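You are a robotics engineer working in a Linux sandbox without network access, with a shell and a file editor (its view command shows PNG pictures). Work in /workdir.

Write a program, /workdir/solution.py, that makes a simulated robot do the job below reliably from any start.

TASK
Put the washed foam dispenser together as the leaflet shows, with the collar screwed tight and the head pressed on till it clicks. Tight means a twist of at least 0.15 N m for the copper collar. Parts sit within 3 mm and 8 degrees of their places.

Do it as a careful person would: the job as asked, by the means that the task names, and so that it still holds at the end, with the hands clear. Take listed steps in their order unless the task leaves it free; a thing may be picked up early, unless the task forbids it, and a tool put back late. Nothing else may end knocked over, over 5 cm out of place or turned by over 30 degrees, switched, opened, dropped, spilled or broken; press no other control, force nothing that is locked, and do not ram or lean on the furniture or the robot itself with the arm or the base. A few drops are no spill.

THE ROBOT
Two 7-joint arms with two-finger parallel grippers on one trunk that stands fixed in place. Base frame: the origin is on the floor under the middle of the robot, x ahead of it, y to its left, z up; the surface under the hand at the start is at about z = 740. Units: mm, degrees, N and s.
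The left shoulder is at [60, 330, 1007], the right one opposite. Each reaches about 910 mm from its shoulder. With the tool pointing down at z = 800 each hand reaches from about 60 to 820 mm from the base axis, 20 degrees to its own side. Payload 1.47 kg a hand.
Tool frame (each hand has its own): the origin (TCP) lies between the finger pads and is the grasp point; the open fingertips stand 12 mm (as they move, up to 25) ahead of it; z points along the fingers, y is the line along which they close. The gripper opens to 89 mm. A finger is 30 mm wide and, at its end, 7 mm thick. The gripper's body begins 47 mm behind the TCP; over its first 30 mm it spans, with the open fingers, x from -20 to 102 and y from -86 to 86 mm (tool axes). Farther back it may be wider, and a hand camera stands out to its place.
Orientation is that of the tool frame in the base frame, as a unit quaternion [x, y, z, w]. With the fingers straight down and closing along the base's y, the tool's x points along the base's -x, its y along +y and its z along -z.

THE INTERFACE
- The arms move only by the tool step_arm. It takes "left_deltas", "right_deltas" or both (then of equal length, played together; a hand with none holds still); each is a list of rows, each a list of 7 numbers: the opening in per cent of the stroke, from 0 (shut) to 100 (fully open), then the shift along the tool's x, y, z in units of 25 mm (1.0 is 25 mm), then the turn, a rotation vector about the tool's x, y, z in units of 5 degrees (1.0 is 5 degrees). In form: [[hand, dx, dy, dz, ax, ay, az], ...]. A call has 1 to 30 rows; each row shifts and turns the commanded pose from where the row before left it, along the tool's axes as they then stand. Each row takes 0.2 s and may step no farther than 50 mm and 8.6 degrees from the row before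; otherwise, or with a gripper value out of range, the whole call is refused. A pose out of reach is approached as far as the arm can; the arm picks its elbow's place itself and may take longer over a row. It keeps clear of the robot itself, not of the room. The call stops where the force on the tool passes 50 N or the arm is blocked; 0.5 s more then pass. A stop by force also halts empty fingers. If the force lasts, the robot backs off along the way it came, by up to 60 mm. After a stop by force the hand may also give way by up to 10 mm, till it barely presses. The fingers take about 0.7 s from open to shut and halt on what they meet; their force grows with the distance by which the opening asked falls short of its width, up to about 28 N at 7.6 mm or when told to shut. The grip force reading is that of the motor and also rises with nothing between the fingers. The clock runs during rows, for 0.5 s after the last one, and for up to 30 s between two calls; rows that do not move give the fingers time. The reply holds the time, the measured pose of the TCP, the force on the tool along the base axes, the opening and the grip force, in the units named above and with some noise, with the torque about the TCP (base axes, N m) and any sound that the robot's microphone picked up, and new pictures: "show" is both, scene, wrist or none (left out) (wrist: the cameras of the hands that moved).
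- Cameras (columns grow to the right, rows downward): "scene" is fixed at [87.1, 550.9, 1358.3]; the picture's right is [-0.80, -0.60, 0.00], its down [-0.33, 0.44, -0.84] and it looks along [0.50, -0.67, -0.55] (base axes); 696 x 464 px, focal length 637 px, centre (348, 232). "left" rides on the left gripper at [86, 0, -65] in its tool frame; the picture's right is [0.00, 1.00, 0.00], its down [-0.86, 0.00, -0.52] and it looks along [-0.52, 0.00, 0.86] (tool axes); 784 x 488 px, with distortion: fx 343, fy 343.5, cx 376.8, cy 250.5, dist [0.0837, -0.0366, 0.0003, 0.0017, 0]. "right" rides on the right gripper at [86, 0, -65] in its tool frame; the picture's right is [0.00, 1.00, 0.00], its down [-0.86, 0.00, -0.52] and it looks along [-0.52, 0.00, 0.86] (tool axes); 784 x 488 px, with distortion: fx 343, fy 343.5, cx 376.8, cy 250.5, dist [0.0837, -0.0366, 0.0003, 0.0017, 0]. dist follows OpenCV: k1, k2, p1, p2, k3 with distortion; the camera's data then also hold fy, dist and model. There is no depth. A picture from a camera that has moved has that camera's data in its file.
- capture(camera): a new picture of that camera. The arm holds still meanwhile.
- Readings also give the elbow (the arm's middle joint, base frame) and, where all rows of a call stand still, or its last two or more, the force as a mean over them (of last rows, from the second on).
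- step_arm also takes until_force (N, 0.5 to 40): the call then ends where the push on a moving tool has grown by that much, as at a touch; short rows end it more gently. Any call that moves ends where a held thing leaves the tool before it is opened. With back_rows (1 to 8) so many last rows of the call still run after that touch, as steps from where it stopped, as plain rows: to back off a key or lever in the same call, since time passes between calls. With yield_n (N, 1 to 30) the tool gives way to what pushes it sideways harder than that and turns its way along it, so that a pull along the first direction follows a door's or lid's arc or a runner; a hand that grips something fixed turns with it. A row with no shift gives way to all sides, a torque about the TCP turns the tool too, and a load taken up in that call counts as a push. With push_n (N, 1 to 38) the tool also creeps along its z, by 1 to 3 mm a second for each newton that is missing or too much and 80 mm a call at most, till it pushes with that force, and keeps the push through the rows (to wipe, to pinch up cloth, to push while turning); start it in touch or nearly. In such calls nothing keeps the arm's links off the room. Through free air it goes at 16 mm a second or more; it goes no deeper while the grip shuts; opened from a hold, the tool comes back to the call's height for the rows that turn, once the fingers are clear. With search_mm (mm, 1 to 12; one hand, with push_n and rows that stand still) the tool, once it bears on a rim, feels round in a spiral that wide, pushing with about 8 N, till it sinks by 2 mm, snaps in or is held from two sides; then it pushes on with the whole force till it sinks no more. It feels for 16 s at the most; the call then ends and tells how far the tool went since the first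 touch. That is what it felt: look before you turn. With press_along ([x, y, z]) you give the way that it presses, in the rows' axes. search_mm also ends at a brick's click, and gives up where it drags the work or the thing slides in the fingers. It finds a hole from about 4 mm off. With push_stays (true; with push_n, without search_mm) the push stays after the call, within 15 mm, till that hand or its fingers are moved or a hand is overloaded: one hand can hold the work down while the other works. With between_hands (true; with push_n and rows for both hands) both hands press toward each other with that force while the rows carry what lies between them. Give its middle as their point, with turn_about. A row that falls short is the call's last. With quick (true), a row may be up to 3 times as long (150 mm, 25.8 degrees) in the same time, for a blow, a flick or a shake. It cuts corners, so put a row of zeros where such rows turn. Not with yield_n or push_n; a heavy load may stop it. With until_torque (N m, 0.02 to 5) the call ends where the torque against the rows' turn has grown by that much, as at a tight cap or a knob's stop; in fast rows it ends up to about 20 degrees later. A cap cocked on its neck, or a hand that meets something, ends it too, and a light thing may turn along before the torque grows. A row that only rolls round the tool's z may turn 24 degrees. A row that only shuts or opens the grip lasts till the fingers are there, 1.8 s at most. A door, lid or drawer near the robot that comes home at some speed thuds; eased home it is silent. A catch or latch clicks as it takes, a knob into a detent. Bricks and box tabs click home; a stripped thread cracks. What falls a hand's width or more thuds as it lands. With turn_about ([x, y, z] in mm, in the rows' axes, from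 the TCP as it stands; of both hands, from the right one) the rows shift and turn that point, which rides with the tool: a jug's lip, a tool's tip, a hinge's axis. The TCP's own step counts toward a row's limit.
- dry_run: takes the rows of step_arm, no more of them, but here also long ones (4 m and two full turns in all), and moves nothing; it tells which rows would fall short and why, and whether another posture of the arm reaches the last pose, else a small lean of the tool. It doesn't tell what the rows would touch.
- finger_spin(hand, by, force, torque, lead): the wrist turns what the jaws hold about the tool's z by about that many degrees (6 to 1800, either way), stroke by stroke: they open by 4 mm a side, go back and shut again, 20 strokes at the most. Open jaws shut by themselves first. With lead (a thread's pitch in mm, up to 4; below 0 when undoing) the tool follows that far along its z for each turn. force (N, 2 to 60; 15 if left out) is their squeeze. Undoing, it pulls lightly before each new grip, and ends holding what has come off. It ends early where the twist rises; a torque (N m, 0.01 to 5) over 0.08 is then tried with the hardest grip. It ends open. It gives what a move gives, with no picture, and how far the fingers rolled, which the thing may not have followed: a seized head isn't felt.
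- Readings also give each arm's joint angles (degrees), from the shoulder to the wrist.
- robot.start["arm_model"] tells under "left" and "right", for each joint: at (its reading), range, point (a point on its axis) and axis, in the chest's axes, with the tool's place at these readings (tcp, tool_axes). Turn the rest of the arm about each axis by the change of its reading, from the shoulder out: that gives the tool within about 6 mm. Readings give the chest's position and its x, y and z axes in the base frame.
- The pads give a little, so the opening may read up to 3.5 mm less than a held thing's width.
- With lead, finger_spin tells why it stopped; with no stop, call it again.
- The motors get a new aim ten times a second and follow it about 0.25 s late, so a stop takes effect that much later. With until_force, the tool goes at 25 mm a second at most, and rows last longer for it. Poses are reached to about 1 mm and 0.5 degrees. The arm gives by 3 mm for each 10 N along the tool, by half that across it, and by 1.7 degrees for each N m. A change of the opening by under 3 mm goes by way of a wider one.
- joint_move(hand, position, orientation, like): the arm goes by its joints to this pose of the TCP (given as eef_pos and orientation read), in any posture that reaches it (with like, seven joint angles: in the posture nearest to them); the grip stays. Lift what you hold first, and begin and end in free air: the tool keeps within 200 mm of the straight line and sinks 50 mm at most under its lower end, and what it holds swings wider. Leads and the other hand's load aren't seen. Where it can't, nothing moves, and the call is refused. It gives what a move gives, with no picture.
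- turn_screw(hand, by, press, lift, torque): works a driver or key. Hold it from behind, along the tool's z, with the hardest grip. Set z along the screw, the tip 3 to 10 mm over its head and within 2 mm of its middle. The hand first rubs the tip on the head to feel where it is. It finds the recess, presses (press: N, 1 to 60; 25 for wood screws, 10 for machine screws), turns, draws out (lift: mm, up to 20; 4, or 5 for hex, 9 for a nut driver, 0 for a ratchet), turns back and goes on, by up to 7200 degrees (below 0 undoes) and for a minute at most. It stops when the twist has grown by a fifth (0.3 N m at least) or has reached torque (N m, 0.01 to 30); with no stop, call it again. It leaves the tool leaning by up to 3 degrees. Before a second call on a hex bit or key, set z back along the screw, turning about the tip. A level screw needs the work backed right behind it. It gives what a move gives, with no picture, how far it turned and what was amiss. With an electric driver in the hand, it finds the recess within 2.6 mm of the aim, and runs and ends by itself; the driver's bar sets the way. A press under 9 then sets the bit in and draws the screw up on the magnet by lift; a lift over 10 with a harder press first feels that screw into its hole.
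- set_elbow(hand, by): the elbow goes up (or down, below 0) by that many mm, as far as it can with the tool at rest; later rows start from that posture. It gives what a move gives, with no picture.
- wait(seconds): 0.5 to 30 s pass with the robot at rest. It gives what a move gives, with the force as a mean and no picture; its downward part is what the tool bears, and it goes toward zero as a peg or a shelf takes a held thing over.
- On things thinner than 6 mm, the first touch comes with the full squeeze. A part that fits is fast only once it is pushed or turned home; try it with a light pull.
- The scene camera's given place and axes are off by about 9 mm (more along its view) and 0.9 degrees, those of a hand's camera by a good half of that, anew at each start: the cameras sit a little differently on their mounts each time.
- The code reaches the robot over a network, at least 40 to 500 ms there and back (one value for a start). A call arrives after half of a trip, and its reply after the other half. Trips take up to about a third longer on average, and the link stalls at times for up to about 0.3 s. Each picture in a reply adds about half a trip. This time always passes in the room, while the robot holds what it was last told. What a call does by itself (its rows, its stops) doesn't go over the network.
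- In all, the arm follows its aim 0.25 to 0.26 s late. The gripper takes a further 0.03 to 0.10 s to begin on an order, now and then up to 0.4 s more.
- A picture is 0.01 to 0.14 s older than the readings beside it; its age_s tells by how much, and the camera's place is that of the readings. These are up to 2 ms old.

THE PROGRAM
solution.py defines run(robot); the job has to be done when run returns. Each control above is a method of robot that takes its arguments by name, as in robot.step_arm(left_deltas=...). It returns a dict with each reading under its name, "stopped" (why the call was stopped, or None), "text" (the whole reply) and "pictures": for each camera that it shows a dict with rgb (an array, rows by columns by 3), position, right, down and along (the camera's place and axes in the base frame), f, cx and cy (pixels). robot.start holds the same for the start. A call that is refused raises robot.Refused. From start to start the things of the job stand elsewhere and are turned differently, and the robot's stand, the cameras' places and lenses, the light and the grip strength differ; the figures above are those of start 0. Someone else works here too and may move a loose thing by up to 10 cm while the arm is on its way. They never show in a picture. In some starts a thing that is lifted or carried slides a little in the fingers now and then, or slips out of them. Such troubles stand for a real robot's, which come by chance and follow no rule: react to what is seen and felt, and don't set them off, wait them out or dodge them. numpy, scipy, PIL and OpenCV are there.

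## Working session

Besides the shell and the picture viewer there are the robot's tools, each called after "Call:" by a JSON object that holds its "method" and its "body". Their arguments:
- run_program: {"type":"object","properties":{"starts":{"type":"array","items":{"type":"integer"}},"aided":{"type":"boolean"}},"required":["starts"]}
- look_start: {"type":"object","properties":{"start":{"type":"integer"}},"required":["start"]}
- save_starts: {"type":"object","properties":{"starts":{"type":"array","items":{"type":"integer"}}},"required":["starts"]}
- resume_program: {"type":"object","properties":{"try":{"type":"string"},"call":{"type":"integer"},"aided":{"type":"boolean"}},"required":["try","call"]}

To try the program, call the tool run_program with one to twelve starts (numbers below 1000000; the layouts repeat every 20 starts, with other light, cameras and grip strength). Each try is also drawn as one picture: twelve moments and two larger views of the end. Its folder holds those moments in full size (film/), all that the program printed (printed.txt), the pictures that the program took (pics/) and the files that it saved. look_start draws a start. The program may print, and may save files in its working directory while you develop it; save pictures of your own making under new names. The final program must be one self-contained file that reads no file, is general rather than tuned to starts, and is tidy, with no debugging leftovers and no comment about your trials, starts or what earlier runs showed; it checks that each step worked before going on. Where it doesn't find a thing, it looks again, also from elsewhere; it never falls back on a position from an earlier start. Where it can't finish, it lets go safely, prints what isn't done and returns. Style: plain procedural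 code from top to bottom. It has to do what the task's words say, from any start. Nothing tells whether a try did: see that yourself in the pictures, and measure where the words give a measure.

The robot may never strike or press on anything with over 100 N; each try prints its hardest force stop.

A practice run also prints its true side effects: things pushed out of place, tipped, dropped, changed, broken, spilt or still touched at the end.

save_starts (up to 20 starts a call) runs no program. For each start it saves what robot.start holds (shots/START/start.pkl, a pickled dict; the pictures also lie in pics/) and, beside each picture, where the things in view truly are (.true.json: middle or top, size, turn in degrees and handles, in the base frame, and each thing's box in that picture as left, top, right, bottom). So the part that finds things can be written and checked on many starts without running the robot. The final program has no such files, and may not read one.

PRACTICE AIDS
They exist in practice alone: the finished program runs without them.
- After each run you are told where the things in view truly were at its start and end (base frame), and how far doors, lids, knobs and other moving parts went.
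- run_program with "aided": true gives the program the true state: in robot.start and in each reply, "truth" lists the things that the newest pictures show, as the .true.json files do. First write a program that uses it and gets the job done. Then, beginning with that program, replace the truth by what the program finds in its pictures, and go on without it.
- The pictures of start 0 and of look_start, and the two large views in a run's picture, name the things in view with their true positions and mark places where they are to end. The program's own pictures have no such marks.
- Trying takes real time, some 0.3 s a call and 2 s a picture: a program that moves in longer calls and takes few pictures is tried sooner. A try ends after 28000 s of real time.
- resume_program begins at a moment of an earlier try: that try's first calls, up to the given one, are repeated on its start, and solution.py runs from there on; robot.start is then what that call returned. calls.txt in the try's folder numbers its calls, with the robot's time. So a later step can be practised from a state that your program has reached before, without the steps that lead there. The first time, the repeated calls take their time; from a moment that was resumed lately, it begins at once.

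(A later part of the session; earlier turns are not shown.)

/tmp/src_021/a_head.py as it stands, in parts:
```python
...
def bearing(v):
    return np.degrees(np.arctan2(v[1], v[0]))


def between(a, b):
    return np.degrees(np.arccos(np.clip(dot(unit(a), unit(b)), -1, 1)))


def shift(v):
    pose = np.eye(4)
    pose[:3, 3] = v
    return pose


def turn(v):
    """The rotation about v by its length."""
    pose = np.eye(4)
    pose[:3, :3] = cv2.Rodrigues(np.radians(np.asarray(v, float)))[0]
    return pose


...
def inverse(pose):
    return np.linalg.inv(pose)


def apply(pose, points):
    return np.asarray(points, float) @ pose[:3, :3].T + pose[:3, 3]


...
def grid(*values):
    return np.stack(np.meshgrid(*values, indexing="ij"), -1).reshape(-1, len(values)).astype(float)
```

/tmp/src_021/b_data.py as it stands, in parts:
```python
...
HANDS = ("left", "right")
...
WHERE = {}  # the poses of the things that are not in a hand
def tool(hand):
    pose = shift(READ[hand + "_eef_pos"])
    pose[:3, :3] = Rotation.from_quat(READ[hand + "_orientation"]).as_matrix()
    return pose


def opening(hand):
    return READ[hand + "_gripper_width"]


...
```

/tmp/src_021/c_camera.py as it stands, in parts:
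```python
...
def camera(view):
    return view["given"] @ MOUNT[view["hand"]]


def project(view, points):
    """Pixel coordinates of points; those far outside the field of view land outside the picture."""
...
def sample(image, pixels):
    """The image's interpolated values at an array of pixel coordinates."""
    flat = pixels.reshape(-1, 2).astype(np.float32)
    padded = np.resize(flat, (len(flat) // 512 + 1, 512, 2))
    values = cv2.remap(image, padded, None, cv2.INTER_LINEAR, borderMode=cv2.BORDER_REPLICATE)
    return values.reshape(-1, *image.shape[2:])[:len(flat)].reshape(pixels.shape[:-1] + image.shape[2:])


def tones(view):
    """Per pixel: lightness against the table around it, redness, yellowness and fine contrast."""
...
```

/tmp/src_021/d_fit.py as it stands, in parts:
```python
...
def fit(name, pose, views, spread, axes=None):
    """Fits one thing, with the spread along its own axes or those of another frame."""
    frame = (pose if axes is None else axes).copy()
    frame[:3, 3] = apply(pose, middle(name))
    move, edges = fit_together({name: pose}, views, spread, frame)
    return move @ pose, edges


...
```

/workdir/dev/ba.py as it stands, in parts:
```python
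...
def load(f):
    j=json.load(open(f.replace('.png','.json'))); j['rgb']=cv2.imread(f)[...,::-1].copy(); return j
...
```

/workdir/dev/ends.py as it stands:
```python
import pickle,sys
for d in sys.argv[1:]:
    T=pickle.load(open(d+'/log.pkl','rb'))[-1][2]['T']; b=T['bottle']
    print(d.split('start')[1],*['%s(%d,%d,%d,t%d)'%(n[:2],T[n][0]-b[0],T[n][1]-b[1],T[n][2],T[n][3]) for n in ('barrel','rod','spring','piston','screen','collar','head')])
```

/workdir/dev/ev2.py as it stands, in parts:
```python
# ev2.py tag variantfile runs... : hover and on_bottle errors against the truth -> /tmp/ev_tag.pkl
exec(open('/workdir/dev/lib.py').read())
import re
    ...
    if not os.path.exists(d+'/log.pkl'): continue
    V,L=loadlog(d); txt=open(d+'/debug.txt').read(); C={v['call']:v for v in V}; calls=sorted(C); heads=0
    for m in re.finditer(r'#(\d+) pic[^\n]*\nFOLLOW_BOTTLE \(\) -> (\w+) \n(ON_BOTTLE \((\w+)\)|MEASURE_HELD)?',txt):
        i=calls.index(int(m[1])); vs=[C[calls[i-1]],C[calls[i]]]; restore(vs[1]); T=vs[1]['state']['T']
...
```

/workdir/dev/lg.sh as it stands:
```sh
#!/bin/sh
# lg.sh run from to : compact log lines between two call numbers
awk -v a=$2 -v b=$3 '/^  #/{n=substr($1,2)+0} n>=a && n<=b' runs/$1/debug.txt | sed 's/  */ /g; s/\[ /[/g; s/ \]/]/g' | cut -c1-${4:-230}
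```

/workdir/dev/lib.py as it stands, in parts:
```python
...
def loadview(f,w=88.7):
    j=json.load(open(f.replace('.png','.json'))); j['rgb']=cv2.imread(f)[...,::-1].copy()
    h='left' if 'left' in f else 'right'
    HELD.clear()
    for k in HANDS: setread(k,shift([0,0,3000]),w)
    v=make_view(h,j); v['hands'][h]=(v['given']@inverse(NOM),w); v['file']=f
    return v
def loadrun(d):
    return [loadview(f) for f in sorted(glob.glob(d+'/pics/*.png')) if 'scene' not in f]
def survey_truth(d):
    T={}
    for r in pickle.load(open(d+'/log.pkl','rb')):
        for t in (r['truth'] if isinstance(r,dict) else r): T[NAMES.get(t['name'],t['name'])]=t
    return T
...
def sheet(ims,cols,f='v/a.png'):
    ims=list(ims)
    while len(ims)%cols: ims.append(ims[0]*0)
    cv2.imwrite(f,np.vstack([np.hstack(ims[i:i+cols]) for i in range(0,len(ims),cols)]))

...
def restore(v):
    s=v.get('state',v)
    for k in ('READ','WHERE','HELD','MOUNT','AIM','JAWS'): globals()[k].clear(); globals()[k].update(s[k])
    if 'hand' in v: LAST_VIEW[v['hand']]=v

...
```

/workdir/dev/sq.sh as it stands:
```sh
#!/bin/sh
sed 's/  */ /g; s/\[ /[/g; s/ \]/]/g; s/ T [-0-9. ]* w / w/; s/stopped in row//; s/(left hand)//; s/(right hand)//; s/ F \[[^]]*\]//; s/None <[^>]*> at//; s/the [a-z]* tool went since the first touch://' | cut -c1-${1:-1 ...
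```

Call:
{"method": "run_program", "body": {"starts": [79,80,81,82,83,84,85,109,129,149], "aided": true}}

```text
start 79: the program ran to its end; ended at 713 s after 309 calls; force stops 0; side effects: none; picture: runs/021_start79/film.png
truly, at the start (base frame, mm): stoneware dispenser middle [604.0, 181.0, 802.0], turned -93.0 degrees; pump barrel middle [585.0, 11.0, 764.0], turned 91.0 degrees; valve rod middle [505.0, 85.0, 778.0], turned -90.0 degrees; pump spring middle [486.0, 166.0, 758.0], turned -167.0 degrees; pump piston middle [536.0, 149.0, 763.0], turned -89.0 degrees; foam screen middle [464.0, -47.0, 756.0], turned -86.0 degrees; copper collar middle [677.0, -87.0, 756.0], turned -84.0 degrees; foamer head middle [407.0, -6.0, 757.0], turned 48.0 degrees; small silicone mat middle [540.0, -20.0, 753.0], turned -90.0 degrees
truly, at the end (base frame, mm): stoneware dispenser middle [603.0, 181.0, 802.0], turned -84.0 degrees; pump piston middle [602.0, 181.0, 881.0], turned -5.0 degrees; copper collar middle [603.0, 181.0, 867.0], turned 57.0 degrees; foamer head middle [592.0, 175.0, 912.0], turned 31.0 degrees
  #309 t713 swing_between<park l [ 239.9  519.9 1059.4] F [-0.3  0.5  0. ] T -0.01 -0.02 w 88.8
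END 713.3 cpu 103 MB 333

start 80: the program ran to its end; ended at 348 s after 174 calls; force stops 0; side effects: none; picture: runs/021_start80/film.png
truly, at the start (base frame, mm): stoneware dispenser middle [564.0, 68.0, 802.0], turned 21.0 degrees; pump barrel middle [514.0, -147.0, 764.0], turned 90.0 degrees; valve rod middle [434.0, -73.0, 778.0], turned -90.0 degrees; pump spring middle [415.0, 54.0, 758.0], turned -1.0 degrees; pump piston middle [446.0, -107.0, 768.0], turned -2.0 degrees; foam screen middle [404.0, 109.0, 751.0], turned -174.0 degrees; copper collar middle [372.0, -204.0, 759.0], turned 50.0 degrees; foamer head middle [599.0, -224.0, 757.0], turned 54.0 degrees; small silicone mat middle [469.0, -178.0, 753.0], turned -90.0 degrees
truly, at the end (base frame, mm): stoneware dispenser middle [564.0, 69.0, 802.0], turned 21.0 degrees; pump barrel middle [564.0, 69.0, 814.0], turned -46.0 degrees; valve rod middle [564.0, 70.0, 845.0], turned 26.0 degrees; pump piston middle [446.0, -107.0, 768.0], turned -2.0 degrees; foam screen middle [404.0, 109.0, 751.0], turned -174.0 degrees; copper collar middle [372.0, -204.0, 759.0], turned 50.0 degrees; foamer head middle [599.0, -224.0, 757.0], turned 54.0 degrees
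  #174 t348 swing_between<park r [ 240.4 -520.3 1060.2] F [ 0.3 -0.5  0.2] T 0.03 0.0 w 88.9
END 347.9 cpu 95 MB 385

start 81: the program ran to its end; ended at 678 s after 292 calls; force stops 0; side effects: none; picture: runs/021_start81/film.png
truly, at the start (base frame, mm): stoneware dispenser middle [442.0, 207.0, 802.0], turned 70.0 degrees; pump barrel middle [473.0, 13.0, 764.0], turned 90.0 degrees; valve rod middle [393.0, 87.0, 778.0], turned -90.0 degrees; pump spring middle [503.0, 274.0, 758.0], turned -11.0 degrees; pump piston middle [577.0, 0.0, 763.0], turned 29.0 degrees; foam screen middle [353.0, -67.0, 756.0], turned 23.0 degrees; copper collar middle [588.0, -103.0, 756.0], turned 31.0 degrees; foamer head middle [394.0, -210.0, 757.0], turned -34.0 degrees; foam dispenser leaflet middle [704.0, 265.0, 873.0], turned -102.0 degrees; small silicone mat middle [428.0, -18.0, 753.0], turned -90.0 degrees
truly, at the end (base frame, mm): stoneware dispenser middle [439.0, 203.0, 802.0], turned 70.0 degrees; pump piston middle [439.0, 203.0, 881.0], turned 62.0 degrees; copper collar middle [439.0, 203.0, 867.0], turned 162.0 degrees; foamer head middle [431.0, 211.0, 911.0], turned -45.0 degrees
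  #292 t678 swing_between<park l [ 239.7  520.4 1060.1] F [-0.7  0.8  1.5] T -0.02 0.01 w 88.8
END 678.0 cpu 103 MB 332

start 82: the program ran to its end; ended at 602 s after 279 calls; force stops 0; side effects: none; picture: runs/021_start82/film.png
truly, at the start (base frame, mm): stoneware dispenser middle [466.0, 134.0, 802.0], turned -154.0 degrees; pump barrel middle [442.0, -41.0, 764.0], turned 90.0 degrees; valve rod middle [363.0, 34.0, 778.0], turned -91.0 degrees; pump spring middle [402.0, -1.0, 763.0], turned -172.0 degrees; pump piston middle [348.0, 204.0, 763.0], turned 23.0 degrees; foam screen middle [501.0, -77.0, 751.0], turned -106.0 degrees; copper collar middle [301.0, 108.0, 756.0], turned -101.0 degrees; foamer head middle [272.0, -15.0, 757.0], turned -69.0 degrees; small silicone mat middle [397.0, -72.0, 753.0], turned -91.0 degrees; foam dispenser leaflet middle [668.0, 72.0, 873.0], turned -104.0 degrees
truly, at the end (base frame, mm): stoneware dispenser middle [465.0, 132.0, 802.0], turned -155.0 degrees; pump piston middle [465.0, 133.0, 881.0], turned -41.0 degrees; copper collar middle [465.0, 132.0, 867.0], turned 117.0 degrees; foamer head middle [455.0, 139.0, 911.0], turned -31.0 degrees
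  #279 t602 swing_between<park l [ 239.7  520.5 1060.5] F [ 0.6 -0.2 -0.3] T -0.02 0.01 w 88.9
END 601.7 cpu 109 MB 333

start 83: the program ran to its end; ended at 728 s after 309 calls; force stops 0; side effects: none; picture: runs/021_start83/film.png
truly, at the start (base frame, mm): stoneware dispenser middle [493.0, 94.0, 802.0], turned 126.0 degrees; pump barrel middle [435.0, -89.0, 764.0], turned 90.0 degrees; valve rod middle [355.0, -15.0, 778.0], turned -90.0 degrees; pump spring middle [365.0, 204.0, 758.0], turned -7.0 degrees; pump piston middle [349.0, 157.0, 763.0], turned -62.0 degrees; foam screen middle [353.0, -328.0, 751.0], turned 151.0 degrees; copper collar middle [307.0, -151.0, 761.0], turned 180.0 degrees; foamer head middle [457.0, -307.0, 757.0], turned 24.0 degrees; small silicone mat middle [390.0, -120.0, 753.0], turned -90.0 degrees; foam dispenser leaflet middle [664.0, 94.0, 873.0], turned -92.0 degrees
truly, at the end (base frame, mm): stoneware dispenser middle [493.0, 93.0, 802.0], turned 125.0 degrees; pump piston middle [494.0, 93.0, 881.0], turned -63.0 degrees; copper collar middle [493.0, 93.0, 867.0], turned 149.0 degrees; foamer head middle [505.0, 96.0, 912.0], turned -165.0 degrees
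  #309 t728 swing_between<swing_between r [ 238.9 -520.1 1060.6] F [0.9 0.  0. ] T 0.02 0.02 w 88.7
END 728.2 cpu 111 MB 333

start 84: the program ran to its end; ended at 632 s after 282 calls; force stops 0; side effects: none; picture: runs/021_start84/film.png
truly, at the start (base frame, mm): stoneware dispenser middle [576.0, 154.0, 802.0], turned 80.0 degrees; pump barrel middle [545.0, -87.0, 764.0], turned 91.0 degrees; valve rod middle [464.0, -14.0, 778.0], turned -89.0 degrees; pump spring middle [635.0, -63.0, 758.0], turned -45.0 degrees; pump piston middle [379.0, -121.0, 763.0], turned 157.0 degrees; foam screen middle [388.0, 15.0, 751.0], turned 105.0 degrees; copper collar middle [361.0, -214.0, 756.0], turned -15.0 degrees; foamer head middle [456.0, -304.0, 757.0], turned 41.0 degrees; foam dispenser leaflet middle [757.0, 89.0, 873.0], turned -90.0 degrees; small silicone mat middle [501.0, -119.0, 753.0], turned -89.0 degrees
truly, at the end (base frame, mm): stoneware dispenser middle [576.0, 154.0, 802.0], turned 79.0 degrees; pump piston middle [577.0, 154.0, 881.0], turned -147.0 degrees; copper collar middle [576.0, 154.0, 867.0], turned -142.0 degrees; foamer head middle [587.0, 157.0, 912.0], turned -165.0 degrees
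  #282 t632 swing_between<park l [ 239.8  520.  1059.9] F [ 0.7 -0.8 -0.6] T 0.01 0.0 w 88.5
END 632.0 cpu 108 MB 334

start 85: the program ran to its end; ended at 693 s after 313 calls; force stops 0; side effects: none; picture: runs/021_start85/film.png
truly, at the start (base frame, mm): stoneware dispenser middle [485.0, 259.0, 802.0], turned 164.0 degrees; pump barrel middle [419.0, 13.0, 764.0], turned 92.0 degrees; valve rod middle [337.0, 85.0, 778.0], turned -88.0 degrees; pump spring middle [493.0, 99.0, 758.0], turned -83.0 degrees; pump piston middle [520.0, -118.0, 763.0], turned -105.0 degrees; foam screen middle [435.0, 124.0, 745.0], turned 13.0 degrees; copper collar middle [406.0, -170.0, 759.0], turned 104.0 degrees; foamer head middle [347.0, 191.0, 757.0], turned 166.0 degrees; small silicone mat middle [375.0, -19.0, 753.0], turned -88.0 degrees; foam dispenser leaflet middle [669.0, 249.0, 873.0], turned -91.0 degrees
truly, at the end (base frame, mm): stoneware dispenser middle [486.0, 259.0, 802.0], turned 162.0 degrees; pump piston middle [486.0, 259.0, 881.0], turned -32.0 degrees; copper collar middle [486.0, 259.0, 867.0], turned 66.0 degrees; foamer head middle [497.0, 256.0, 912.0], turned 166.0 degrees
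  #313 t693 swing_between<park l [ 239.7  519.9 1059.7] F [ 0.7 -0.7  0.8] T -0.01 -0.03 w 88.4
END 692.9 cpu 130 MB 331

start 109: the program ran to its end; ended at 666 s after 301 calls; force stops 0; side effects: none; picture: runs/021_start109/film.png
truly, at the start (base frame, mm): stoneware dispenser middle [508.0, 378.0, 802.0], turned -30.0 degrees; pump barrel middle [535.0, 61.0, 764.0], turned 90.0 degrees; valve rod middle [455.0, 135.0, 778.0], turned -90.0 degrees; pump spring middle [411.0, 88.0, 763.0], turned -56.0 degrees; pump piston middle [601.0, 42.0, 763.0], turned 64.0 degrees; foam screen middle [538.0, -178.0, 751.0], turned 90.0 degrees; copper collar middle [395.0, 142.0, 760.0], turned 3.0 degrees; foamer head middle [381.0, 11.0, 752.0], turned 51.0 degrees; small silicone mat middle [490.0, 30.0, 753.0], turned -90.0 degrees; foam dispenser leaflet middle [747.0, 129.0, 873.0], turned -86.0 degrees
truly, at the end (base frame, mm): stoneware dispenser middle [509.0, 377.0, 802.0], turned -31.0 degrees; pump piston middle [509.0, 376.0, 881.0], turned 161.0 degrees; copper collar middle [509.0, 377.0, 867.0], turned 12.0 degrees; foamer head middle [519.0, 371.0, 912.0], turned 152.0 degrees
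  #301 t666 swing_between<park l [ 239.2  520.1 1060.2] F [0.3 0.2 0. ] T 0.0 0.01 w 88.6
END 666.3 cpu 118 MB 408

start 129: the program ran to its end; ended at 661 s after 308 calls; force stops 0; side effects: none; picture: runs/021_start129/film.png
truly, at the start (base frame, mm): stoneware dispenser middle [508.0, 378.0, 802.0], turned -30.0 degrees; pump barrel middle [535.0, 61.0, 764.0], turned 90.0 degrees; valve rod middle [455.0, 135.0, 778.0], turned -90.0 degrees; pump spring middle [411.0, 88.0, 763.0], turned -56.0 degrees; pump piston middle [601.0, 42.0, 763.0], turned 64.0 degrees; foam screen middle [538.0, -178.0, 751.0], turned 90.0 degrees; copper collar middle [395.0, 142.0, 760.0], turned 3.0 degrees; foamer head middle [381.0, 11.0, 752.0], turned 51.0 degrees; small silicone mat middle [490.0, 30.0, 753.0], turned -90.0 degrees; foam dispenser leaflet middle [747.0, 129.0, 873.0], turned -86.0 degrees
truly, at the end (base frame, mm): stoneware dispenser middle [507.0, 378.0, 802.0], turned -30.0 degrees; pump piston middle [508.0, 377.0, 881.0], turned -53.0 degrees; copper collar middle [507.0, 378.0, 867.0], turned 45.0 degrees; foamer head middle [517.0, 370.0, 911.0], turned 142.0 degrees
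  #308 t661 swing_between<park l [ 240.3  520.1 1059.9] F [ 0.  -0.7 -0.4] T 0.0 0.01 w 88.9
END 660.8 cpu 120 MB 334

start 149: the program ran to its end; ended at 688 s after 306 calls; force stops 0; side effects: none; picture: runs/021_start149/film.png
truly, at the start (base frame, mm): stoneware dispenser middle [508.0, 378.0, 802.0], turned -30.0 degrees; pump barrel middle [535.0, 61.0, 764.0], turned 90.0 degrees; valve rod middle [455.0, 135.0, 778.0], turned -90.0 degrees; pump spring middle [411.0, 88.0, 763.0], turned -56.0 degrees; pump piston middle [601.0, 42.0, 763.0], turned 64.0 degrees; foam screen middle [538.0, -179.0, 751.0], turned 90.0 degrees; copper collar middle [395.0, 142.0, 760.0], turned 3.0 degrees; foamer head middle [381.0, 11.0, 752.0], turned 51.0 degrees; small silicone mat middle [490.0, 30.0, 753.0], turned -90.0 degrees; foam dispenser leaflet middle [747.0, 129.0, 873.0], turned -86.0 degrees
truly, at the end (base frame, mm): stoneware dispenser middle [509.0, 379.0, 802.0], turned -31.0 degrees; pump piston middle [510.0, 378.0, 881.0], turned 167.0 degrees; copper collar middle [509.0, 379.0, 867.0], turned -31.0 degrees; foamer head middle [520.0, 373.0, 911.0], turned 153.0 degrees
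  #306 t688 swing_between<park l [ 240.1  519.7 1059.3] F [-0.2  0.4 -0.1] T 0.0 0.02 w 88.7
END 688.0 cpu 113 MB 405
```

```bash
cd /workdir && python3 dev/story.py runs/021_*; python3 dev/ends.py runs/021_*; dev/lg.sh 021_start80 62 174 250 | grep -v "swing_between\|pic . $"
```

```text
109 |ba =0.17 |ro =0.65 |sp =0 |pi =-0.5 |sc =-0.2 |co =0.28 11t t! T! T! =-9.2 |he =-0.9 snap DONE
129 |ba =0.71 |ro =0.30 |sp =0 |pi-MISS#101 |pi =-0.0 |sc s =0.05 |co s s =0.34 11t t! T! T! =-8.8 |he =0.40 snap DONE
149 |ba =0.42 |ro =0.77 |sp =0 |pi =0.47 |sc =-0.0 |co s =0.98 11t t! T! T! =-8.5 |he =1.07 snap DONE
79 |ba =0.48 |ro =0.13 |sp =0 |pi =-1.4 |sc =-0.6 |co s B#169(0,0,t1,y10) =-0.2 11t t! T! T! =-9.3 |he-MISS#256 |he =-0.0 snap DONE
80 |ba =0.68 |ro =0.47 |sp nocoi#93 =None#93 nocoi#118 =None#118 Not done: spring, piston, screen, collar, head (can't find t
81 |ba =0.87 |ro =0.26 |sp =0 |pi =-1.2 |sc =0.56 |co s s s B#173(-2,-4,t1,y1) =-1.0 11t t! T! T! =-8.7 |he =1.51 snap DONE
82 |ba =0.46 |ro =0.58 |sp =0 |pi =0.76 |sc =0.49 |co =0.32 11t t! T! T! =-9.0 |he =1.07 snap DONE
83 |ba =0.35 |ro =0.23 |sp =0 |pi-MISS#101 |pi =0.01 |sc =-1.8 |co =0.37 11t t! T! T! =-8.8 |he =1.14 snap DONE
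84 |ba =-0.0 |ro =1.09 |sp =0 |pi =-0.6 |sc =0.22 |co =0.09 11t t! T! T! =-9.0 |he =0.85 snap DONE
85 |ba =-0.3 SLIP#52 |ro-MISS#52 |ro =0.04 |sp =0 |pi =0.19 |sc =-1.4 |co =-0.6 11t t! T! T! =-9.0 |he =0.41 snap DONE
109 ba(-1,0,814,t0) ro(0,0,845,t1) sp(0,0,840,t1) pi(0,-1,881,t1) sc(0,-1,902,t3) co(0,0,867,t0) he(10,-6,912,t0)
129 ba(1,-1,814,t0) ro(0,-1,845,t1) sp(1,-1,840,t1) pi(1,-1,881,t1) sc(1,-1,902,t3) co(0,0,867,t0) he(10,-8,911,t1)
149 ba(0,-1,814,t0) ro(0,-1,845,t0) sp(0,-1,840,t0) pi(1,-1,881,t2) sc(1,-1,902,t2) co(0,0,867,t0) he(11,-6,911,t1)
79 ba(0,0,814,t0) ro(-1,0,845,t0) sp(-1,0,840,t0) pi(-1,0,881,t0) sc(-1,0,902,t2) co(0,0,867,t0) he(-11,-6,912,t1)
80 ba(0,0,814,t0) ro(0,1,845,t0) sp(0,0,840,t0) pi(-118,-176,768,t0) sc(-160,40,751,t0) co(-192,-273,759,t7) he(35,-293,757,t0)
81 ba(1,0,814,t0) ro(0,0,845,t0) sp(3,4,840,t0) pi(0,0,881,t1) sc(0,0,902,t4) co(0,0,867,t0) he(-8,8,911,t1)
82 ba(1,1,814,t0) ro(1,1,845,t0) sp(0,1,840,t0) pi(0,1,881,t0) sc(0,1,902,t2) co(0,0,867,t0) he(-10,7,911,t1)
83 ba(1,0,814,t0) ro(1,1,845,t0) sp(1,0,840,t0) pi(1,0,881,t0) sc(1,0,902,t4) co(0,0,867,t0) he(12,3,912,t1)
84 ba(1,0,814,t0) ro(1,0,845,t0) sp(1,0,840,t0) pi(1,0,881,t0) sc(1,0,902,t3) co(0,0,867,t0) he(11,3,912,t1)
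85 ba(0,0,814,t0) ro(0,0,845,t0) sp(0,0,840,t0) pi(0,0,881,t0) sc(0,0,902,t176) co(0,0,867,t0) he(11,-3,912,t1)
 #62 t150 lift<let_go l [569.8 78.7 948.3] F [0.1 0.4 -0.3] T 0.0 0.03 w 17.9 
 #63 t151 set_jaws<let_go l [569.8 78.7 948.3] F [0.3 -0.9 0.2] T -0.01 0.02 w 58.0 
FOLLOW_BOTTLE () -> True 
ON_BOTTLE (rod) -> 0.47 
PLAN (spring None) -> {cost:1.20 hand:right grasp:<[-0. 0. 47.9] z[0. -0. -57.3]> width:12.40 gape:30.40} 
SLID (spring) -> (<[415. 53.8 740.4] z[0. -0. 57.3]> 0.67) 
 #70 t166 set_jaws<pick_up r [415.1 53.1 843.2] F [-0.5 0.2 0.9] T 0.0 0.0 w 30.2 
 #71 t169 pick_up<transfer r [415.8 53.1 788.2] F [0.2 -0.5 -0.4] T -0.02 -0.06 w 30.2 
 #72 t171 set_jaws<pick_up r [415.8 53.1 788.3] F [0.2 0.4 0.5] T -0.03 -0.05 w 12.1 | spring(416,53,758,0)
 #73 t173 lift<pick_up r [414.8 53.1 848.5] F [0.5 -1.2 0.4] T 0.01 0.02 w 12.1 | spring(415,53,818,0)
PICK_UP (spring False) -> True 
 #76 pic r spring(565,67,920,1)
 #78 t184 set_jaws<look_at l [489.5 197.7 1048.1] F [-1.3 -0.6 -0.3] T 0.03 -0.01 w 88.8 
FOLLOW_BOTTLE () -> True 
MEASURE_HELD (right) -> None <[-0.6 1.7 45.1] z[-0. 0. -57.3]> at <[565.4 66.5 902.8] z[0. 0. 57.3]>
 #80 t188 insert<transfer r [562.8 69. 930.9] F [-0.2 -0.2 0.4] T -0.04 0.0 w 12.1 | spring(563,69,902,1)
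FOLLOW_BOTTLE () -> True 
MEASURE_HELD (right) -> None <[-1.6 0.8 45.7] z[-0. 0. -57.3]> at <[562.9 67.6 885.3] z[0. 0. 57.3]>
 #83 t190 insert<transfer r [564.8 69.3 932.1] F [-0.9 0.6 0.] T 0.0 0.01 w 12.1 | spring(565,69,903,1)
 #84 t194 lift<lower r [564.6 69.3 898.9] F [0.1 -0.5 -0.2] T -0.01 -0.04 w 12.1 | rod(565,69,845,1) spring(565,69,870,1)
LOWER (right 12.40) -> True 
INSERT (right 12.40) -> True 
 #85 t195 set_jaws<let_go r [564.6 69.3 899.] F [0.6 1.4 0.3] T 0.0 -0.01 w 22.4 | barrel(564,69,814,0) rod(564,70,845,0) spring(564,69,840,0)
 #86 t197 lift<let_go r [564.5 68.9 944.] F [-0.3 0.5 -0.4] T 0.02 0.01 w 22.4 
 #87 t198 set_jaws<let_go r [564.5 68.9 943.9] F [0.2 -0.2 -0.7] T -0.01 -0.01 w 58.4 
FOLLOW_BOTTLE () -> True 
COIL_SEEN () -> False 
ON_BOTTLE (spring) -> None 
 #104 t224 set_jaws<survey r [449.9 -30.1 1040.4] F [-0.4 -0.2 0.2] T 0.0 -0.01 w 88.9 
FOLLOW_BOTTLE () -> True 
FIND (piston <[446.4 -107.2 744.6] z[0. 0. 57.3]>) -> (<[446.4 -107. 744.5] z[0.4 -0.4 57.3]> 0.59) 
FIND (screen <[405.3 108.2 739.5] z[0. -0. 57.3]>) -> (<[405. 108.5 739.2] z[1.8 -1.5 57.3]> 0.51) 
FIND (collar <[375.1 -203.9 743.4] z[-8.2 0.4 56.7]>) -> (<[374.6 -203.4 742.7] z[-5.7 -0.7 57.]> 0.50) 
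FIND (head <[605.5 -214.9 739.8] z[0. 0. 57.3]>) -> (<[606.7 -216.2 739.5] z[-1.4 2.7 57.2]> 0.54) 
FIND (spring None) -> (<[561.7 -301.3 740.3] z[-57.3 -0.8 0.9]> 0.04) 
FOLLOW_BOTTLE () -> True 
COIL_SEEN () -> False 
ON_BOTTLE (spring) -> None 
FIND (spring None) -> (<[397.3 -302.1 741.1] z[1.3 5. 57.1]> 0.06) 
FIND (spring None) -> (<[590.7 -224.1 744.] z[57.1 0.3 4.4]> 0.11) 
FIND (spring None) -> (<[594.4 -234.3 752.3] z[46.2 33.8 -2.3]> 0.13) 
Not done: spring, piston, screen, collar, head (can't find the spring).
```

```bash
cd /workdir && export OMP_NUM_THREADS=1 OPENBLAS_NUM_THREADS=1 && cat > dev/coil.py <<'E'
exec(open('/workdir/dev/lib.py').read())
import re
ims=[];data=[]
for d in sorted(glob.glob('runs/01[569]_*')+glob.glob('runs/02*')):
    if not os.path.exists(d+'/log.pkl'): continue
    pics=[];ev=[]
    for l in open(d+'/debug.txt'):
        m=re.match(r'  #(\d+) pic',l)
        if m: pics.append(int(m[1]))
        if l.startswith('COIL_SEEN'): ev.append(len(pics)-1)
    L=pickle.load(open(d+'/log.pkl','rb')); fs=[f for f in sorted(glob.glob(d+'/pics/*.png')) if 'scene' not in f and '/000' not in f]
    for i in ev:
        view=loadview(fs[i]); view['state']=L[i][2]; restore(view); view['hands']={k:(tool(k),opening(k)) for k in HANDS}
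        barrel, _ = fit("barrel", WHERE["barrel"], [view], (1, 1, 0, 0, 0, 0))
        facing = shift(barrel[:3, 3]) @ turn(Z * bearing((camera(view) - barrel)[:3, 3]))
        coil = apply(facing, grid([5.5], (-2.5, 0, 2.5), range(92, 101, 2)))
        warmth = sample(tones(view), project(view, coil))[:, 1:3].sum(1).mean()
        view['maps']={}; data.append((d[5:].replace('_start','/'),view,facing,warmth))
pickle.dump(data,open('/tmp/coil.pkl','wb'))
print(*['%s:%.2f'%(d,w) for d,v,f,w in sorted(data,key=lambda x:x[3])])
E
python3 dev/coil.py; cat > /tmp/t.py <<'E'
exec(open('/workdir/dev/lib.py').read())
data=sorted(pickle.load(open('/tmp/coil.pkl','rb')),key=lambda x:x[3]); ims=[]
for d,view,facing,w in data[:18]+data[-6:]:
    restore(view); g=grid(np.linspace(-17,17,190),np.linspace(-17,17,190),[118])
    im=sample(view['rgb'][...,::-1].copy(),project(view,apply(facing,g))).reshape(190,190,3).copy()
    eye=apply(inverse(facing),camera(view)[:3,3])
    for p in grid([5.5], (-2.5, 2.5), (92,100)):
        q=p+(eye-p)*(118-p[2])/(eye[2]-p[2]); im[int((q[0]+17)/34*190),int((q[1]+17)/34*190)]=(0,255,0)
    cv2.putText(im,'%s %.2f e%d'%(d,w,90-between(eye-Z*110,Z)),(2,11),0,.4,(0,0,255),1); ims.append(im)
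sheet(ims,8)
E
python3 /tmp/t.py
```

```text
021/80:0.18 021/80:0.19 015/42:0.23 020/74:0.23 015/46:0.24 021/83:0.24 019/67:0.24 020/76:0.24 019/62:0.25 016/54:0.25 015/41:0.26 019/60:0.26 015/40:0.26 021/85:0.26 016/55:0.27 015/48:0.27 019/66:0.28 019/61:0.28 015/45:0.28 019/64:0.29 020/78:0.30 021/149:0.31 021/82:0.31 021/79:0.31 020/72:0.32 016/59:0.32 019/71:0.32 021/81:0.33 016/57:0.33 016/53:0.33 016/56:0.33 015/44:0.34 020/70:0.34 020/77:0.35 021/129:0.35 015/49:0.35 019/63:0.36 021/109:0.36 019/69:0.37 020/68:0.37 015/47:0.38 019/65:0.39 020/73:0.39 020/89:0.40 015/51:0.40 021/84:0.40 016/50:0.40 016/52:0.41 016/51:0.44 016/58:0.45 020/75:0.49
```

View /workdir/v/a.png

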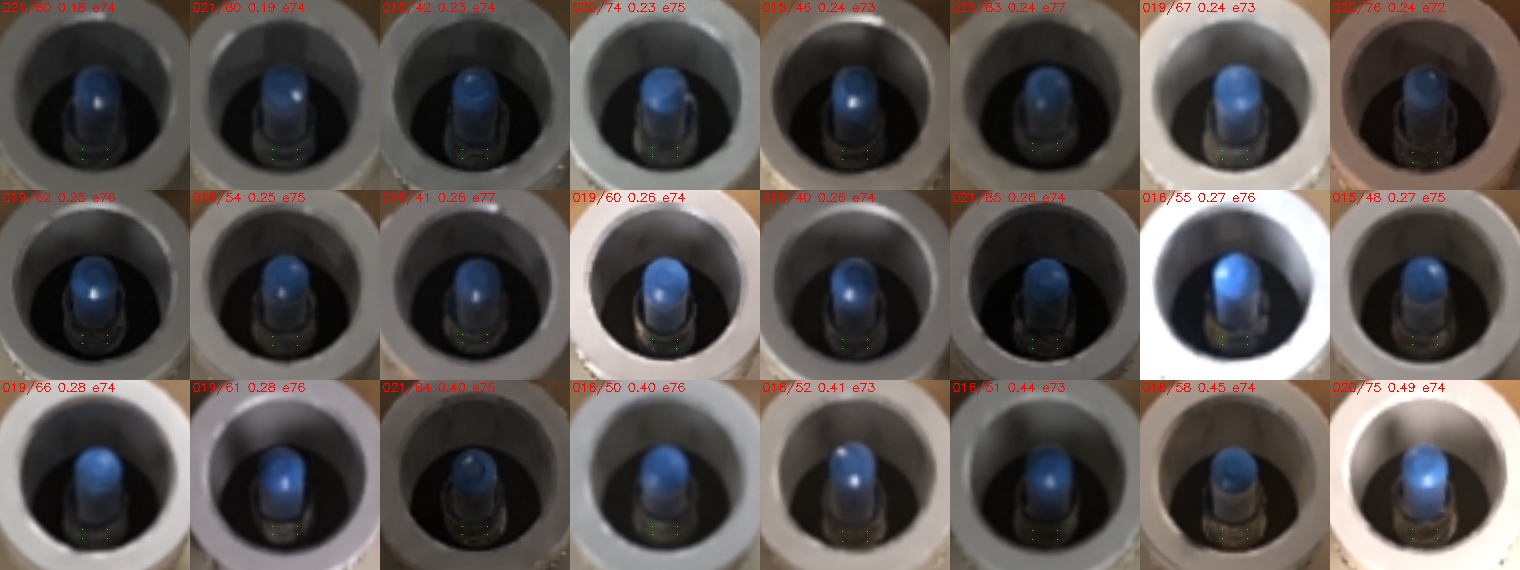

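```bash
cd /workdir && for s in 81 129 79 149; do echo == $s; awk '/^PLAN \(collar/{p=1} p{print} /^ON_BOTTLE \(collar/{exit}' runs/021_start$s/debug.txt | sed 's/  */ /g; s/\[ /[/g; s/ \]/]/g; s/ barrel([^)]*)//; s/ rod([^)]*)//; s/ spring([^)]*)//; s/ screen([^)]*)//; s/ T [-0-9. ]* w/ w/' | grep -v "pic . $\|FOLLOW\|park\|look_at\|let_go\|INSERT\|LOWER\|PICK_UP" | cut -c1-210; done
```

```text
== 81
PLAN (collar None) -> {cost:0.02 hand:left grasp:<[-0. -0. 32.] z[-0. -0. -57.3]> width:47.30 gape:65.30} 
 #148 t328 swing_between<swing_between r [469.9 -167.9 1067.2] F [0.2 0. 0.2] w 88.6 
 #149 t331 swing_between<swing_between r [241.1 -519.5 1059.5] F [-0.7 -0.4 -0.1] w 88.6 
 #150 t335 swing_between<pick_up l [567.4 -67.5 977.7] F [0.4 -0.4 0.2] w 58.4 
 #151 t336 swing_between<pick_up l [587.5 -101.3 827.7] F [-0.6 -0.3 -0.6] w 58.4 
SLID (collar) -> (<[588.9 -103.7 740.4] z[-4.8 4. 57.]> 0.48) 
 #153 t338 set_jaws<pick_up l [587.2 -101.6 827.] F [-0.1 0.5 0.3] w 65.4 
 #154 t341 pick_up<transfer l [587.3 -101.7 772.8] F [-0.5 0.1 0.3] w 65.4 
 #155 t343 set_jaws<pick_up l [587.3 -101.8 772.9] F [0.1 0.2 0.7] w 47.2 | collar(589,-103,757,0,30)
 #156 t345 lift<pick_up l [586.8 -101.4 832.3] F [-0.7 -0.2 -0.1] w 47.2 | collar(588,-102,816,0,30)
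 #157 t349 swing_between<carry l [567.5 -66.2 982.] F [0. 0.1 0.3] w 47.2 | collar(569,-67,965,0,30)
 #158 t353 swing_between<carry l [442.8 206.4 1036.3] F [0.4 -0.6 -0.2] w 47.2 | collar(443,206,1020,6,180)
 #159 t354 swing_between<carry l [443.3 206.5 966.8] F [-0.5 0.2 -0.1] w 47.2 | collar(443,206,951,6,180)
 #161 t358 swing_between<swing_between r [523.5 -291.9 1081.4] F [-0.3 1. -1.3] w 88.6 
 #162 t361 swing_between<swing_between r [537.7 128.8 1010.4] F [-1.1 0.1 -0.3] w 88.6 
 #163 pic r collar(443,207,951,6,180)
MEASURE_HELD (left) -> None <[-1.8 1.4 32.5] z[0. 0. -57.3]> at <[444.6 205.2 934.5] z[0. 0. 57.3]>
 #164 t364 insert<transfer l [440.4 208. 952.7] F [0.1 0.6 0.6] w 47.2 | collar(440,208,936,6,180)
MEASURE_HELD (left) -> None <[-1.4 0.5 32.9] z[0. 0. -57.3]> at <[441.8 207. 920.6] z[0. 0. 57.3]>
 #167 t367 insert<transfer l [441.9 208.1 952.6] F [0.2 0.7 0.1] w 47.2 | collar(442,208,936,6,180)
 #168 t372 lift<lower l [441.5 207.2 908.1] F [-0.9 -0.7 0.8] w 47.2 stopped in row 24 (left hand): FORCE | collar(442,207,892,6,180)
 #169 t390 lower<insert l [443.2 207.7 908.5] F [-2. 0.9 4.] w 47.2 the left tool went since the first touch: [1.5, 0.5, 0.2] | bottle(442,207,803,1,70) piston(443,209,882,1) collar(443,207,892,6,-179)
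 #170 t391 lift<lower l [443.3 207.3 907.1] F [-0.2 0.3 0.1] w 47.2 stopped in row 4 (left hand): FORCE | bottle(442,207,802,0,70) piston(443,208,882,1) collar(443,207,891,2,180)
 #171 t394 lower<insert l [443.5 207.1 897.9] F [-0.3 0.5 0.1] w 47.2 the left tool went since the first touch: [-0.6, -0.1, -8.3] stopped in row 5 (left hand): it sank and bears again, or is held from two side
 #172 t396 lift<lower l [443.4 207.3 897.6] F [-0.5 0.1 0.4] w 47.2 stopped in row 3 (left hand): FORCE | bottle(442,207,803,0,70) collar(443,207,881,2,180)
 #173 t413 lower<insert l [441.5 203.3 893.2] F [-1.3 0. 0.3] w 47.2 the left tool went since the first touch: [-1.8, -4.1, -4.4] | bottle(440,203,803,1,71) piston(442,203,882,1) collar(441,203,877,1,-180)
ON_BOTTLE (collar) -> -1.03 
== 129
PLAN (collar None) -> {cost:0.38 hand:left grasp:<[6.4 -4.6 30.6] z[-15.9 11.4 -53.8]> width:47.30 gape:65.30} 
 #169 t358 swing_between<swing_between r [567. -268.1 1088.2] F [-0.2 -0.1 0.3] w 88.8 
 #170 t361 swing_between<swing_between r [239.7 -519.9 1060.1] F [0.6 -0.1 -0.7] w 88.8 
 #171 t363 swing_between<pick_up l [402. 137.8 898.6] F [-0.1 -0.7 -0.5] w 58.3 
 #172 t365 swing_between<pick_up l [401.1 137.7 828.7] F [-0.7 0.2 -0.2] w 58.3 
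SLID (collar) -> (<[394.5 142.5 743.1] z[-0. -0. 57.3]> 0.34) 
 #174 t366 set_jaws<pick_up l [401.1 137.9 828.8] F [0.2 -0.4 0.1] w 65.1 
 #175 t370 pick_up<transfer l [400.6 136.3 774.7] F [-0.8 -0.4 -0.2] w 65.1 
 #176 t371 set_jaws<pick_up l [400.7 136.3 775.] F [0.6 0.4 -0.2] w 48.3 | collar(394,141,760,8,4)
 #177 t373 lift<pick_up l [400. 136.1 836.2] F [-0.4 0.1 -0.3] w 48.3 | collar(393,141,821,7,4)
 #178 t375 swing_between<carry l [514.5 379.2 1035.9] F [-0.2 0.1 0.] w 48.3 | collar(506,378,1020,8,48)
 #179 t376 swing_between<carry l [514.8 379.2 966.] F [-0.1 -0.1 -0.6] w 48.3 | collar(507,378,950,8,48)
 #181 t380 swing_between<swing_between r [539.8 -253.3 1114.9] F [0.7 0.1 -0.6] w 88.8 
 #182 t383 swing_between<swing_between r [474.7 240.3 1089.9] F [0. -0.5 -0.4] w 88.8 
MEASURE_HELD (left) -> None <[4.9 -2.9 33.9] z[-19.6 0. -53.8]> at <[507.9 380.8 932.1] z[-0. 0. 57.3]>
 #184 t385 insert<transfer l [513.7 376.2 953.4] F [0.3 -0.7 0.1] w 48.3 | collar(506,375,938,8,48)
MEASURE_HELD (left) -> None <[4. -2.7 35.3] z[-19.6 0. -53.8]> at <[506.3 377.5 920.] z[-0. 0. 57.3]>
 #187 t387 insert<transfer l [515.1 375.8 955.1] F [-0.5 0.5 -0.7] w 48.3 | collar(507,374,940,8,48)
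 #188 t393 lift<lower l [516.9 376.5 912.9] F [-0.4 -0.1 1.] w 48.3 stopped in row 24 (left hand): FORCE | piston(509,376,881,1) collar(509,375,898,8,48)
 #189 t401 lower<insert l [519.4 377.2 906.2] F [0.1 0.4 1.3] w 48.0 the left tool went since the first touch: [3.3, 0.4, -6.5] stopped in row 5 (left hand): it sank and bears again, or is held from two sides |
 #190 t402 lift<lower l [518.9 376.3 903.8] F [-0.8 -0.8 0.1] w 48.0 stopped in row 4 (left hand): FORCE | piston(510,376,882,5) collar(511,375,889,4,48)
 #191 t408 lower<insert l [517.3 377.5 894.5] F [1. 0.1 0.] w 48.0 the left tool went since the first touch: [-1.8, 1.2, -9.1] stopped in row 5 (left hand): it sank and bears again, or is held from two sides | 
ON_BOTTLE (collar) -> 0.34 
== 79
PLAN (collar None) -> {cost:0.42 hand:left grasp:<[-7.9 0.4 30.6] z[19.6 -1. -53.8]> width:47.30 gape:65.30} 
 #147 t338 swing_between<swing_between r [524.2 -332.9 1073.7] F [-0.4 0.5 -0.2] w 88.6 
 #148 t340 swing_between<swing_between r [240. -519.2 1059.6] F [-0.5 0.2 -0.8] w 88.6 
 #149 t344 swing_between<pick_up l [645. -53.8 975.5] F [-0.3 -0.9 -0.2] w 58.2 
 #150 t345 swing_between<pick_up l [668.1 -86.4 825.] F [0.7 -0.4 0.6] w 58.2 
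SLID (collar) -> (<[676.7 -86.6 740.] z[-0. 0. 57.3]> 0.56) 
 #152 t347 set_jaws<pick_up l [668.2 -86.8 825.3] F [-0.1 -0.2 -0.5] w 65.5 
 #153 t351 pick_up<transfer l [668.6 -85.5 770.5] F [-1.1 -0.2 0.4] w 65.5 
 #154 t352 set_jaws<pick_up l [668.6 -85.6 770.7] F [0. -0.2 0.6] w 47.7 | collar(677,-86,757,0,-84)
 #155 t355 lift<pick_up l [668.1 -86. 830.8] F [-0.4 -0.7 -1.1] w 47.7 | collar(676,-86,816,0,-84)
 #156 t358 swing_between<carry l [637.3 -84.9 915.2] F [-0.2 0. 0.1] w 47.7 | collar(646,-85,901,0,-84)
 #157 t361 swing_between<carry l [608. 175.3 1035.2] F [-0.7 0.4 -0.3] w 47.7 | collar(603,181,1021,0,52)
 #158 t362 swing_between<carry l [608.4 174.4 965.6] F [-0.3 0.5 0.2] w 47.7 | collar(603,180,951,0,51)
 #159 pic l collar(603,181,951,0,51)
 #160 t366 swing_between<swing_between r [495.1 -408.9 1058.] F [-0.2 -0.1 0.4] w 88.6 
 #161 t368 swing_between<swing_between r [427.8 153.1 995.2] F [0.2 -0.5 -0.6] w 88.6 
 #163 pic r collar(603,180,951,0,51)
MEASURE_HELD (left) -> None <[2. -0.3 32.3] z[-19.6 0. -53.8]> at <[602.5 181.7 934.6] z[-0. 0. 57.3]>
 #164 t373 insert<transfer l [608.1 174.5 951.2] F [0.2 -0.4 -0.1] w 47.7 | collar(603,180,937,0,51)
MEASURE_HELD (left) -> None <[1.4 0.2 33.2] z[-19.6 0. -53.8]> at <[601.9 181.9 920.4] z[-0. 0. 57.3]>
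 #167 t376 insert<transfer l [609.2 173.4 952.4] F [-0.2 -0.2 -0.2] w 47.7 | collar(604,179,938,0,51)
 #168 t383 lift<lower l [609.3 174.5 901.4] F [-0.3 -0.7 0.7] w 47.7 stopped in row 27 (left hand): FORCE | piston(604,181,881,1) collar(604,180,887,3,51)
 #169 t402 lower<insert l [609.9 175.1 890.6] F [-1.9 -0.4 2.8] w 47.7 the left tool went since the first touch: [0.7, 1.0, -0.3] | bottle(604,181,803,1,-83) piston(605,182,882,1) collar(605,181,876,1,50)
ON_BOTTLE (collar) -> -0.27 
== 149
PLAN (collar None) -> {cost:0.35 hand:left grasp:<[6.5 4.5 30.6] z[-16.1 -11.2 -53.8]> width:47.30 gape:65.30} 
 #164 t362 swing_between<swing_between r [567.1 -268.3 1089.1] F [0.3 -0.1 -0.6] w 88.7 
 #165 t365 swing_between<swing_between r [239.8 -520.3 1060.] F [-0.7 1.1 -0.4] w 88.7 
 #166 t366 swing_between<pick_up l [514.4 380.1 1048.5] F [0.4 0.5 0.] w 58.0 
 #167 t368 swing_between<pick_up l [402.3 144.4 830.] F [0.1 0.5 0.1] w 58.0 
SLID (collar) -> (<[396.4 141.9 743.5] z[-3.2 -3.8 57.1]> 0.41) 
 #169 t370 set_jaws<pick_up l [402.5 144.5 830.] F [-0.5 -0.6 0.5] w 65.0 
 #170 t374 pick_up<transfer l [401.9 144.7 775.1] F [0.3 -0.8 -0.2] w 65.0 
 #171 t375 set_jaws<pick_up l [402. 144.7 775.1] F [0.2 -0.5 0.6] w 49.3 | collar(396,141,760,9,3)
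 #172 t377 lift<pick_up l [402.2 144.4 834.2] F [-0.4 0.2 0.1] w 48.7 | collar(395,140,819,8,3)
 #173 t380 swing_between<carry l [516.1 378.5 1036.1] F [-0.6 0.6 0.5] w 48.3 | collar(508,378,1020,4,-26)
 #174 t381 swing_between<carry l [516.1 377.9 965.7] F [0.3 -1. -0.1] w 48.3 | collar(508,377,950,4,-26)
 #176 t386 swing_between<swing_between r [540.8 -256.2 1116.1] F [0.1 0.6 0.2] w 88.7 
 #177 t388 swing_between<swing_between r [476.3 240.1 1091.3] F [-0.5 -0.5 -0.5] w 88.7 
MEASURE_HELD (left) -> None <[4.3 1.1 32.6] z[-22.6 -2.9 -52.6]> at <[509.5 376. 933.6] z[-3.5 2.6 57.1]>
 #179 t391 insert<transfer l [517.3 378.6 953.1] F [0.4 0.3 -0.5] w 48.3 | collar(508,379,938,1,-26)
 #180 pic l collar(507,379,938,1,-26)
MEASURE_HELD (left) -> None <[3.6 0.2 32.8] z[-22.6 -2.9 -52.6]> at <[508. 378.1 921.1] z[0. -0. 57.3]>
 #182 t394 insert<transfer l [517.7 377.2 953.2] F [-0.6 0.4 -0.8] w 48.3 | collar(508,377,938,1,-26)
 #183 t399 lift<lower l [519.4 377.2 913.8] F [-0.6 -0.7 0.8] w 48.3 stopped in row 21 (left hand): FORCE | collar(510,377,899,3,-26)
 #184 t407 lower<insert l [516.8 376.3 893.9] F [-0.9 0.4 -0.5] w 48.1 the left tool went since the first touch: [-1.4, -0.2, -19.4] stopped in row 5 (left hand): it sank and bears again, or is held from two si
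 #185 t409 lift<lower l [516.6 376.5 891.7] F [-0.3 0.3 -0.9] w 48.1 | bottle(508,378,803,1,-30) piston(507,376,882,1) collar(507,377,877,1,-26)
ON_BOTTLE (collar) -> 0.98 
```

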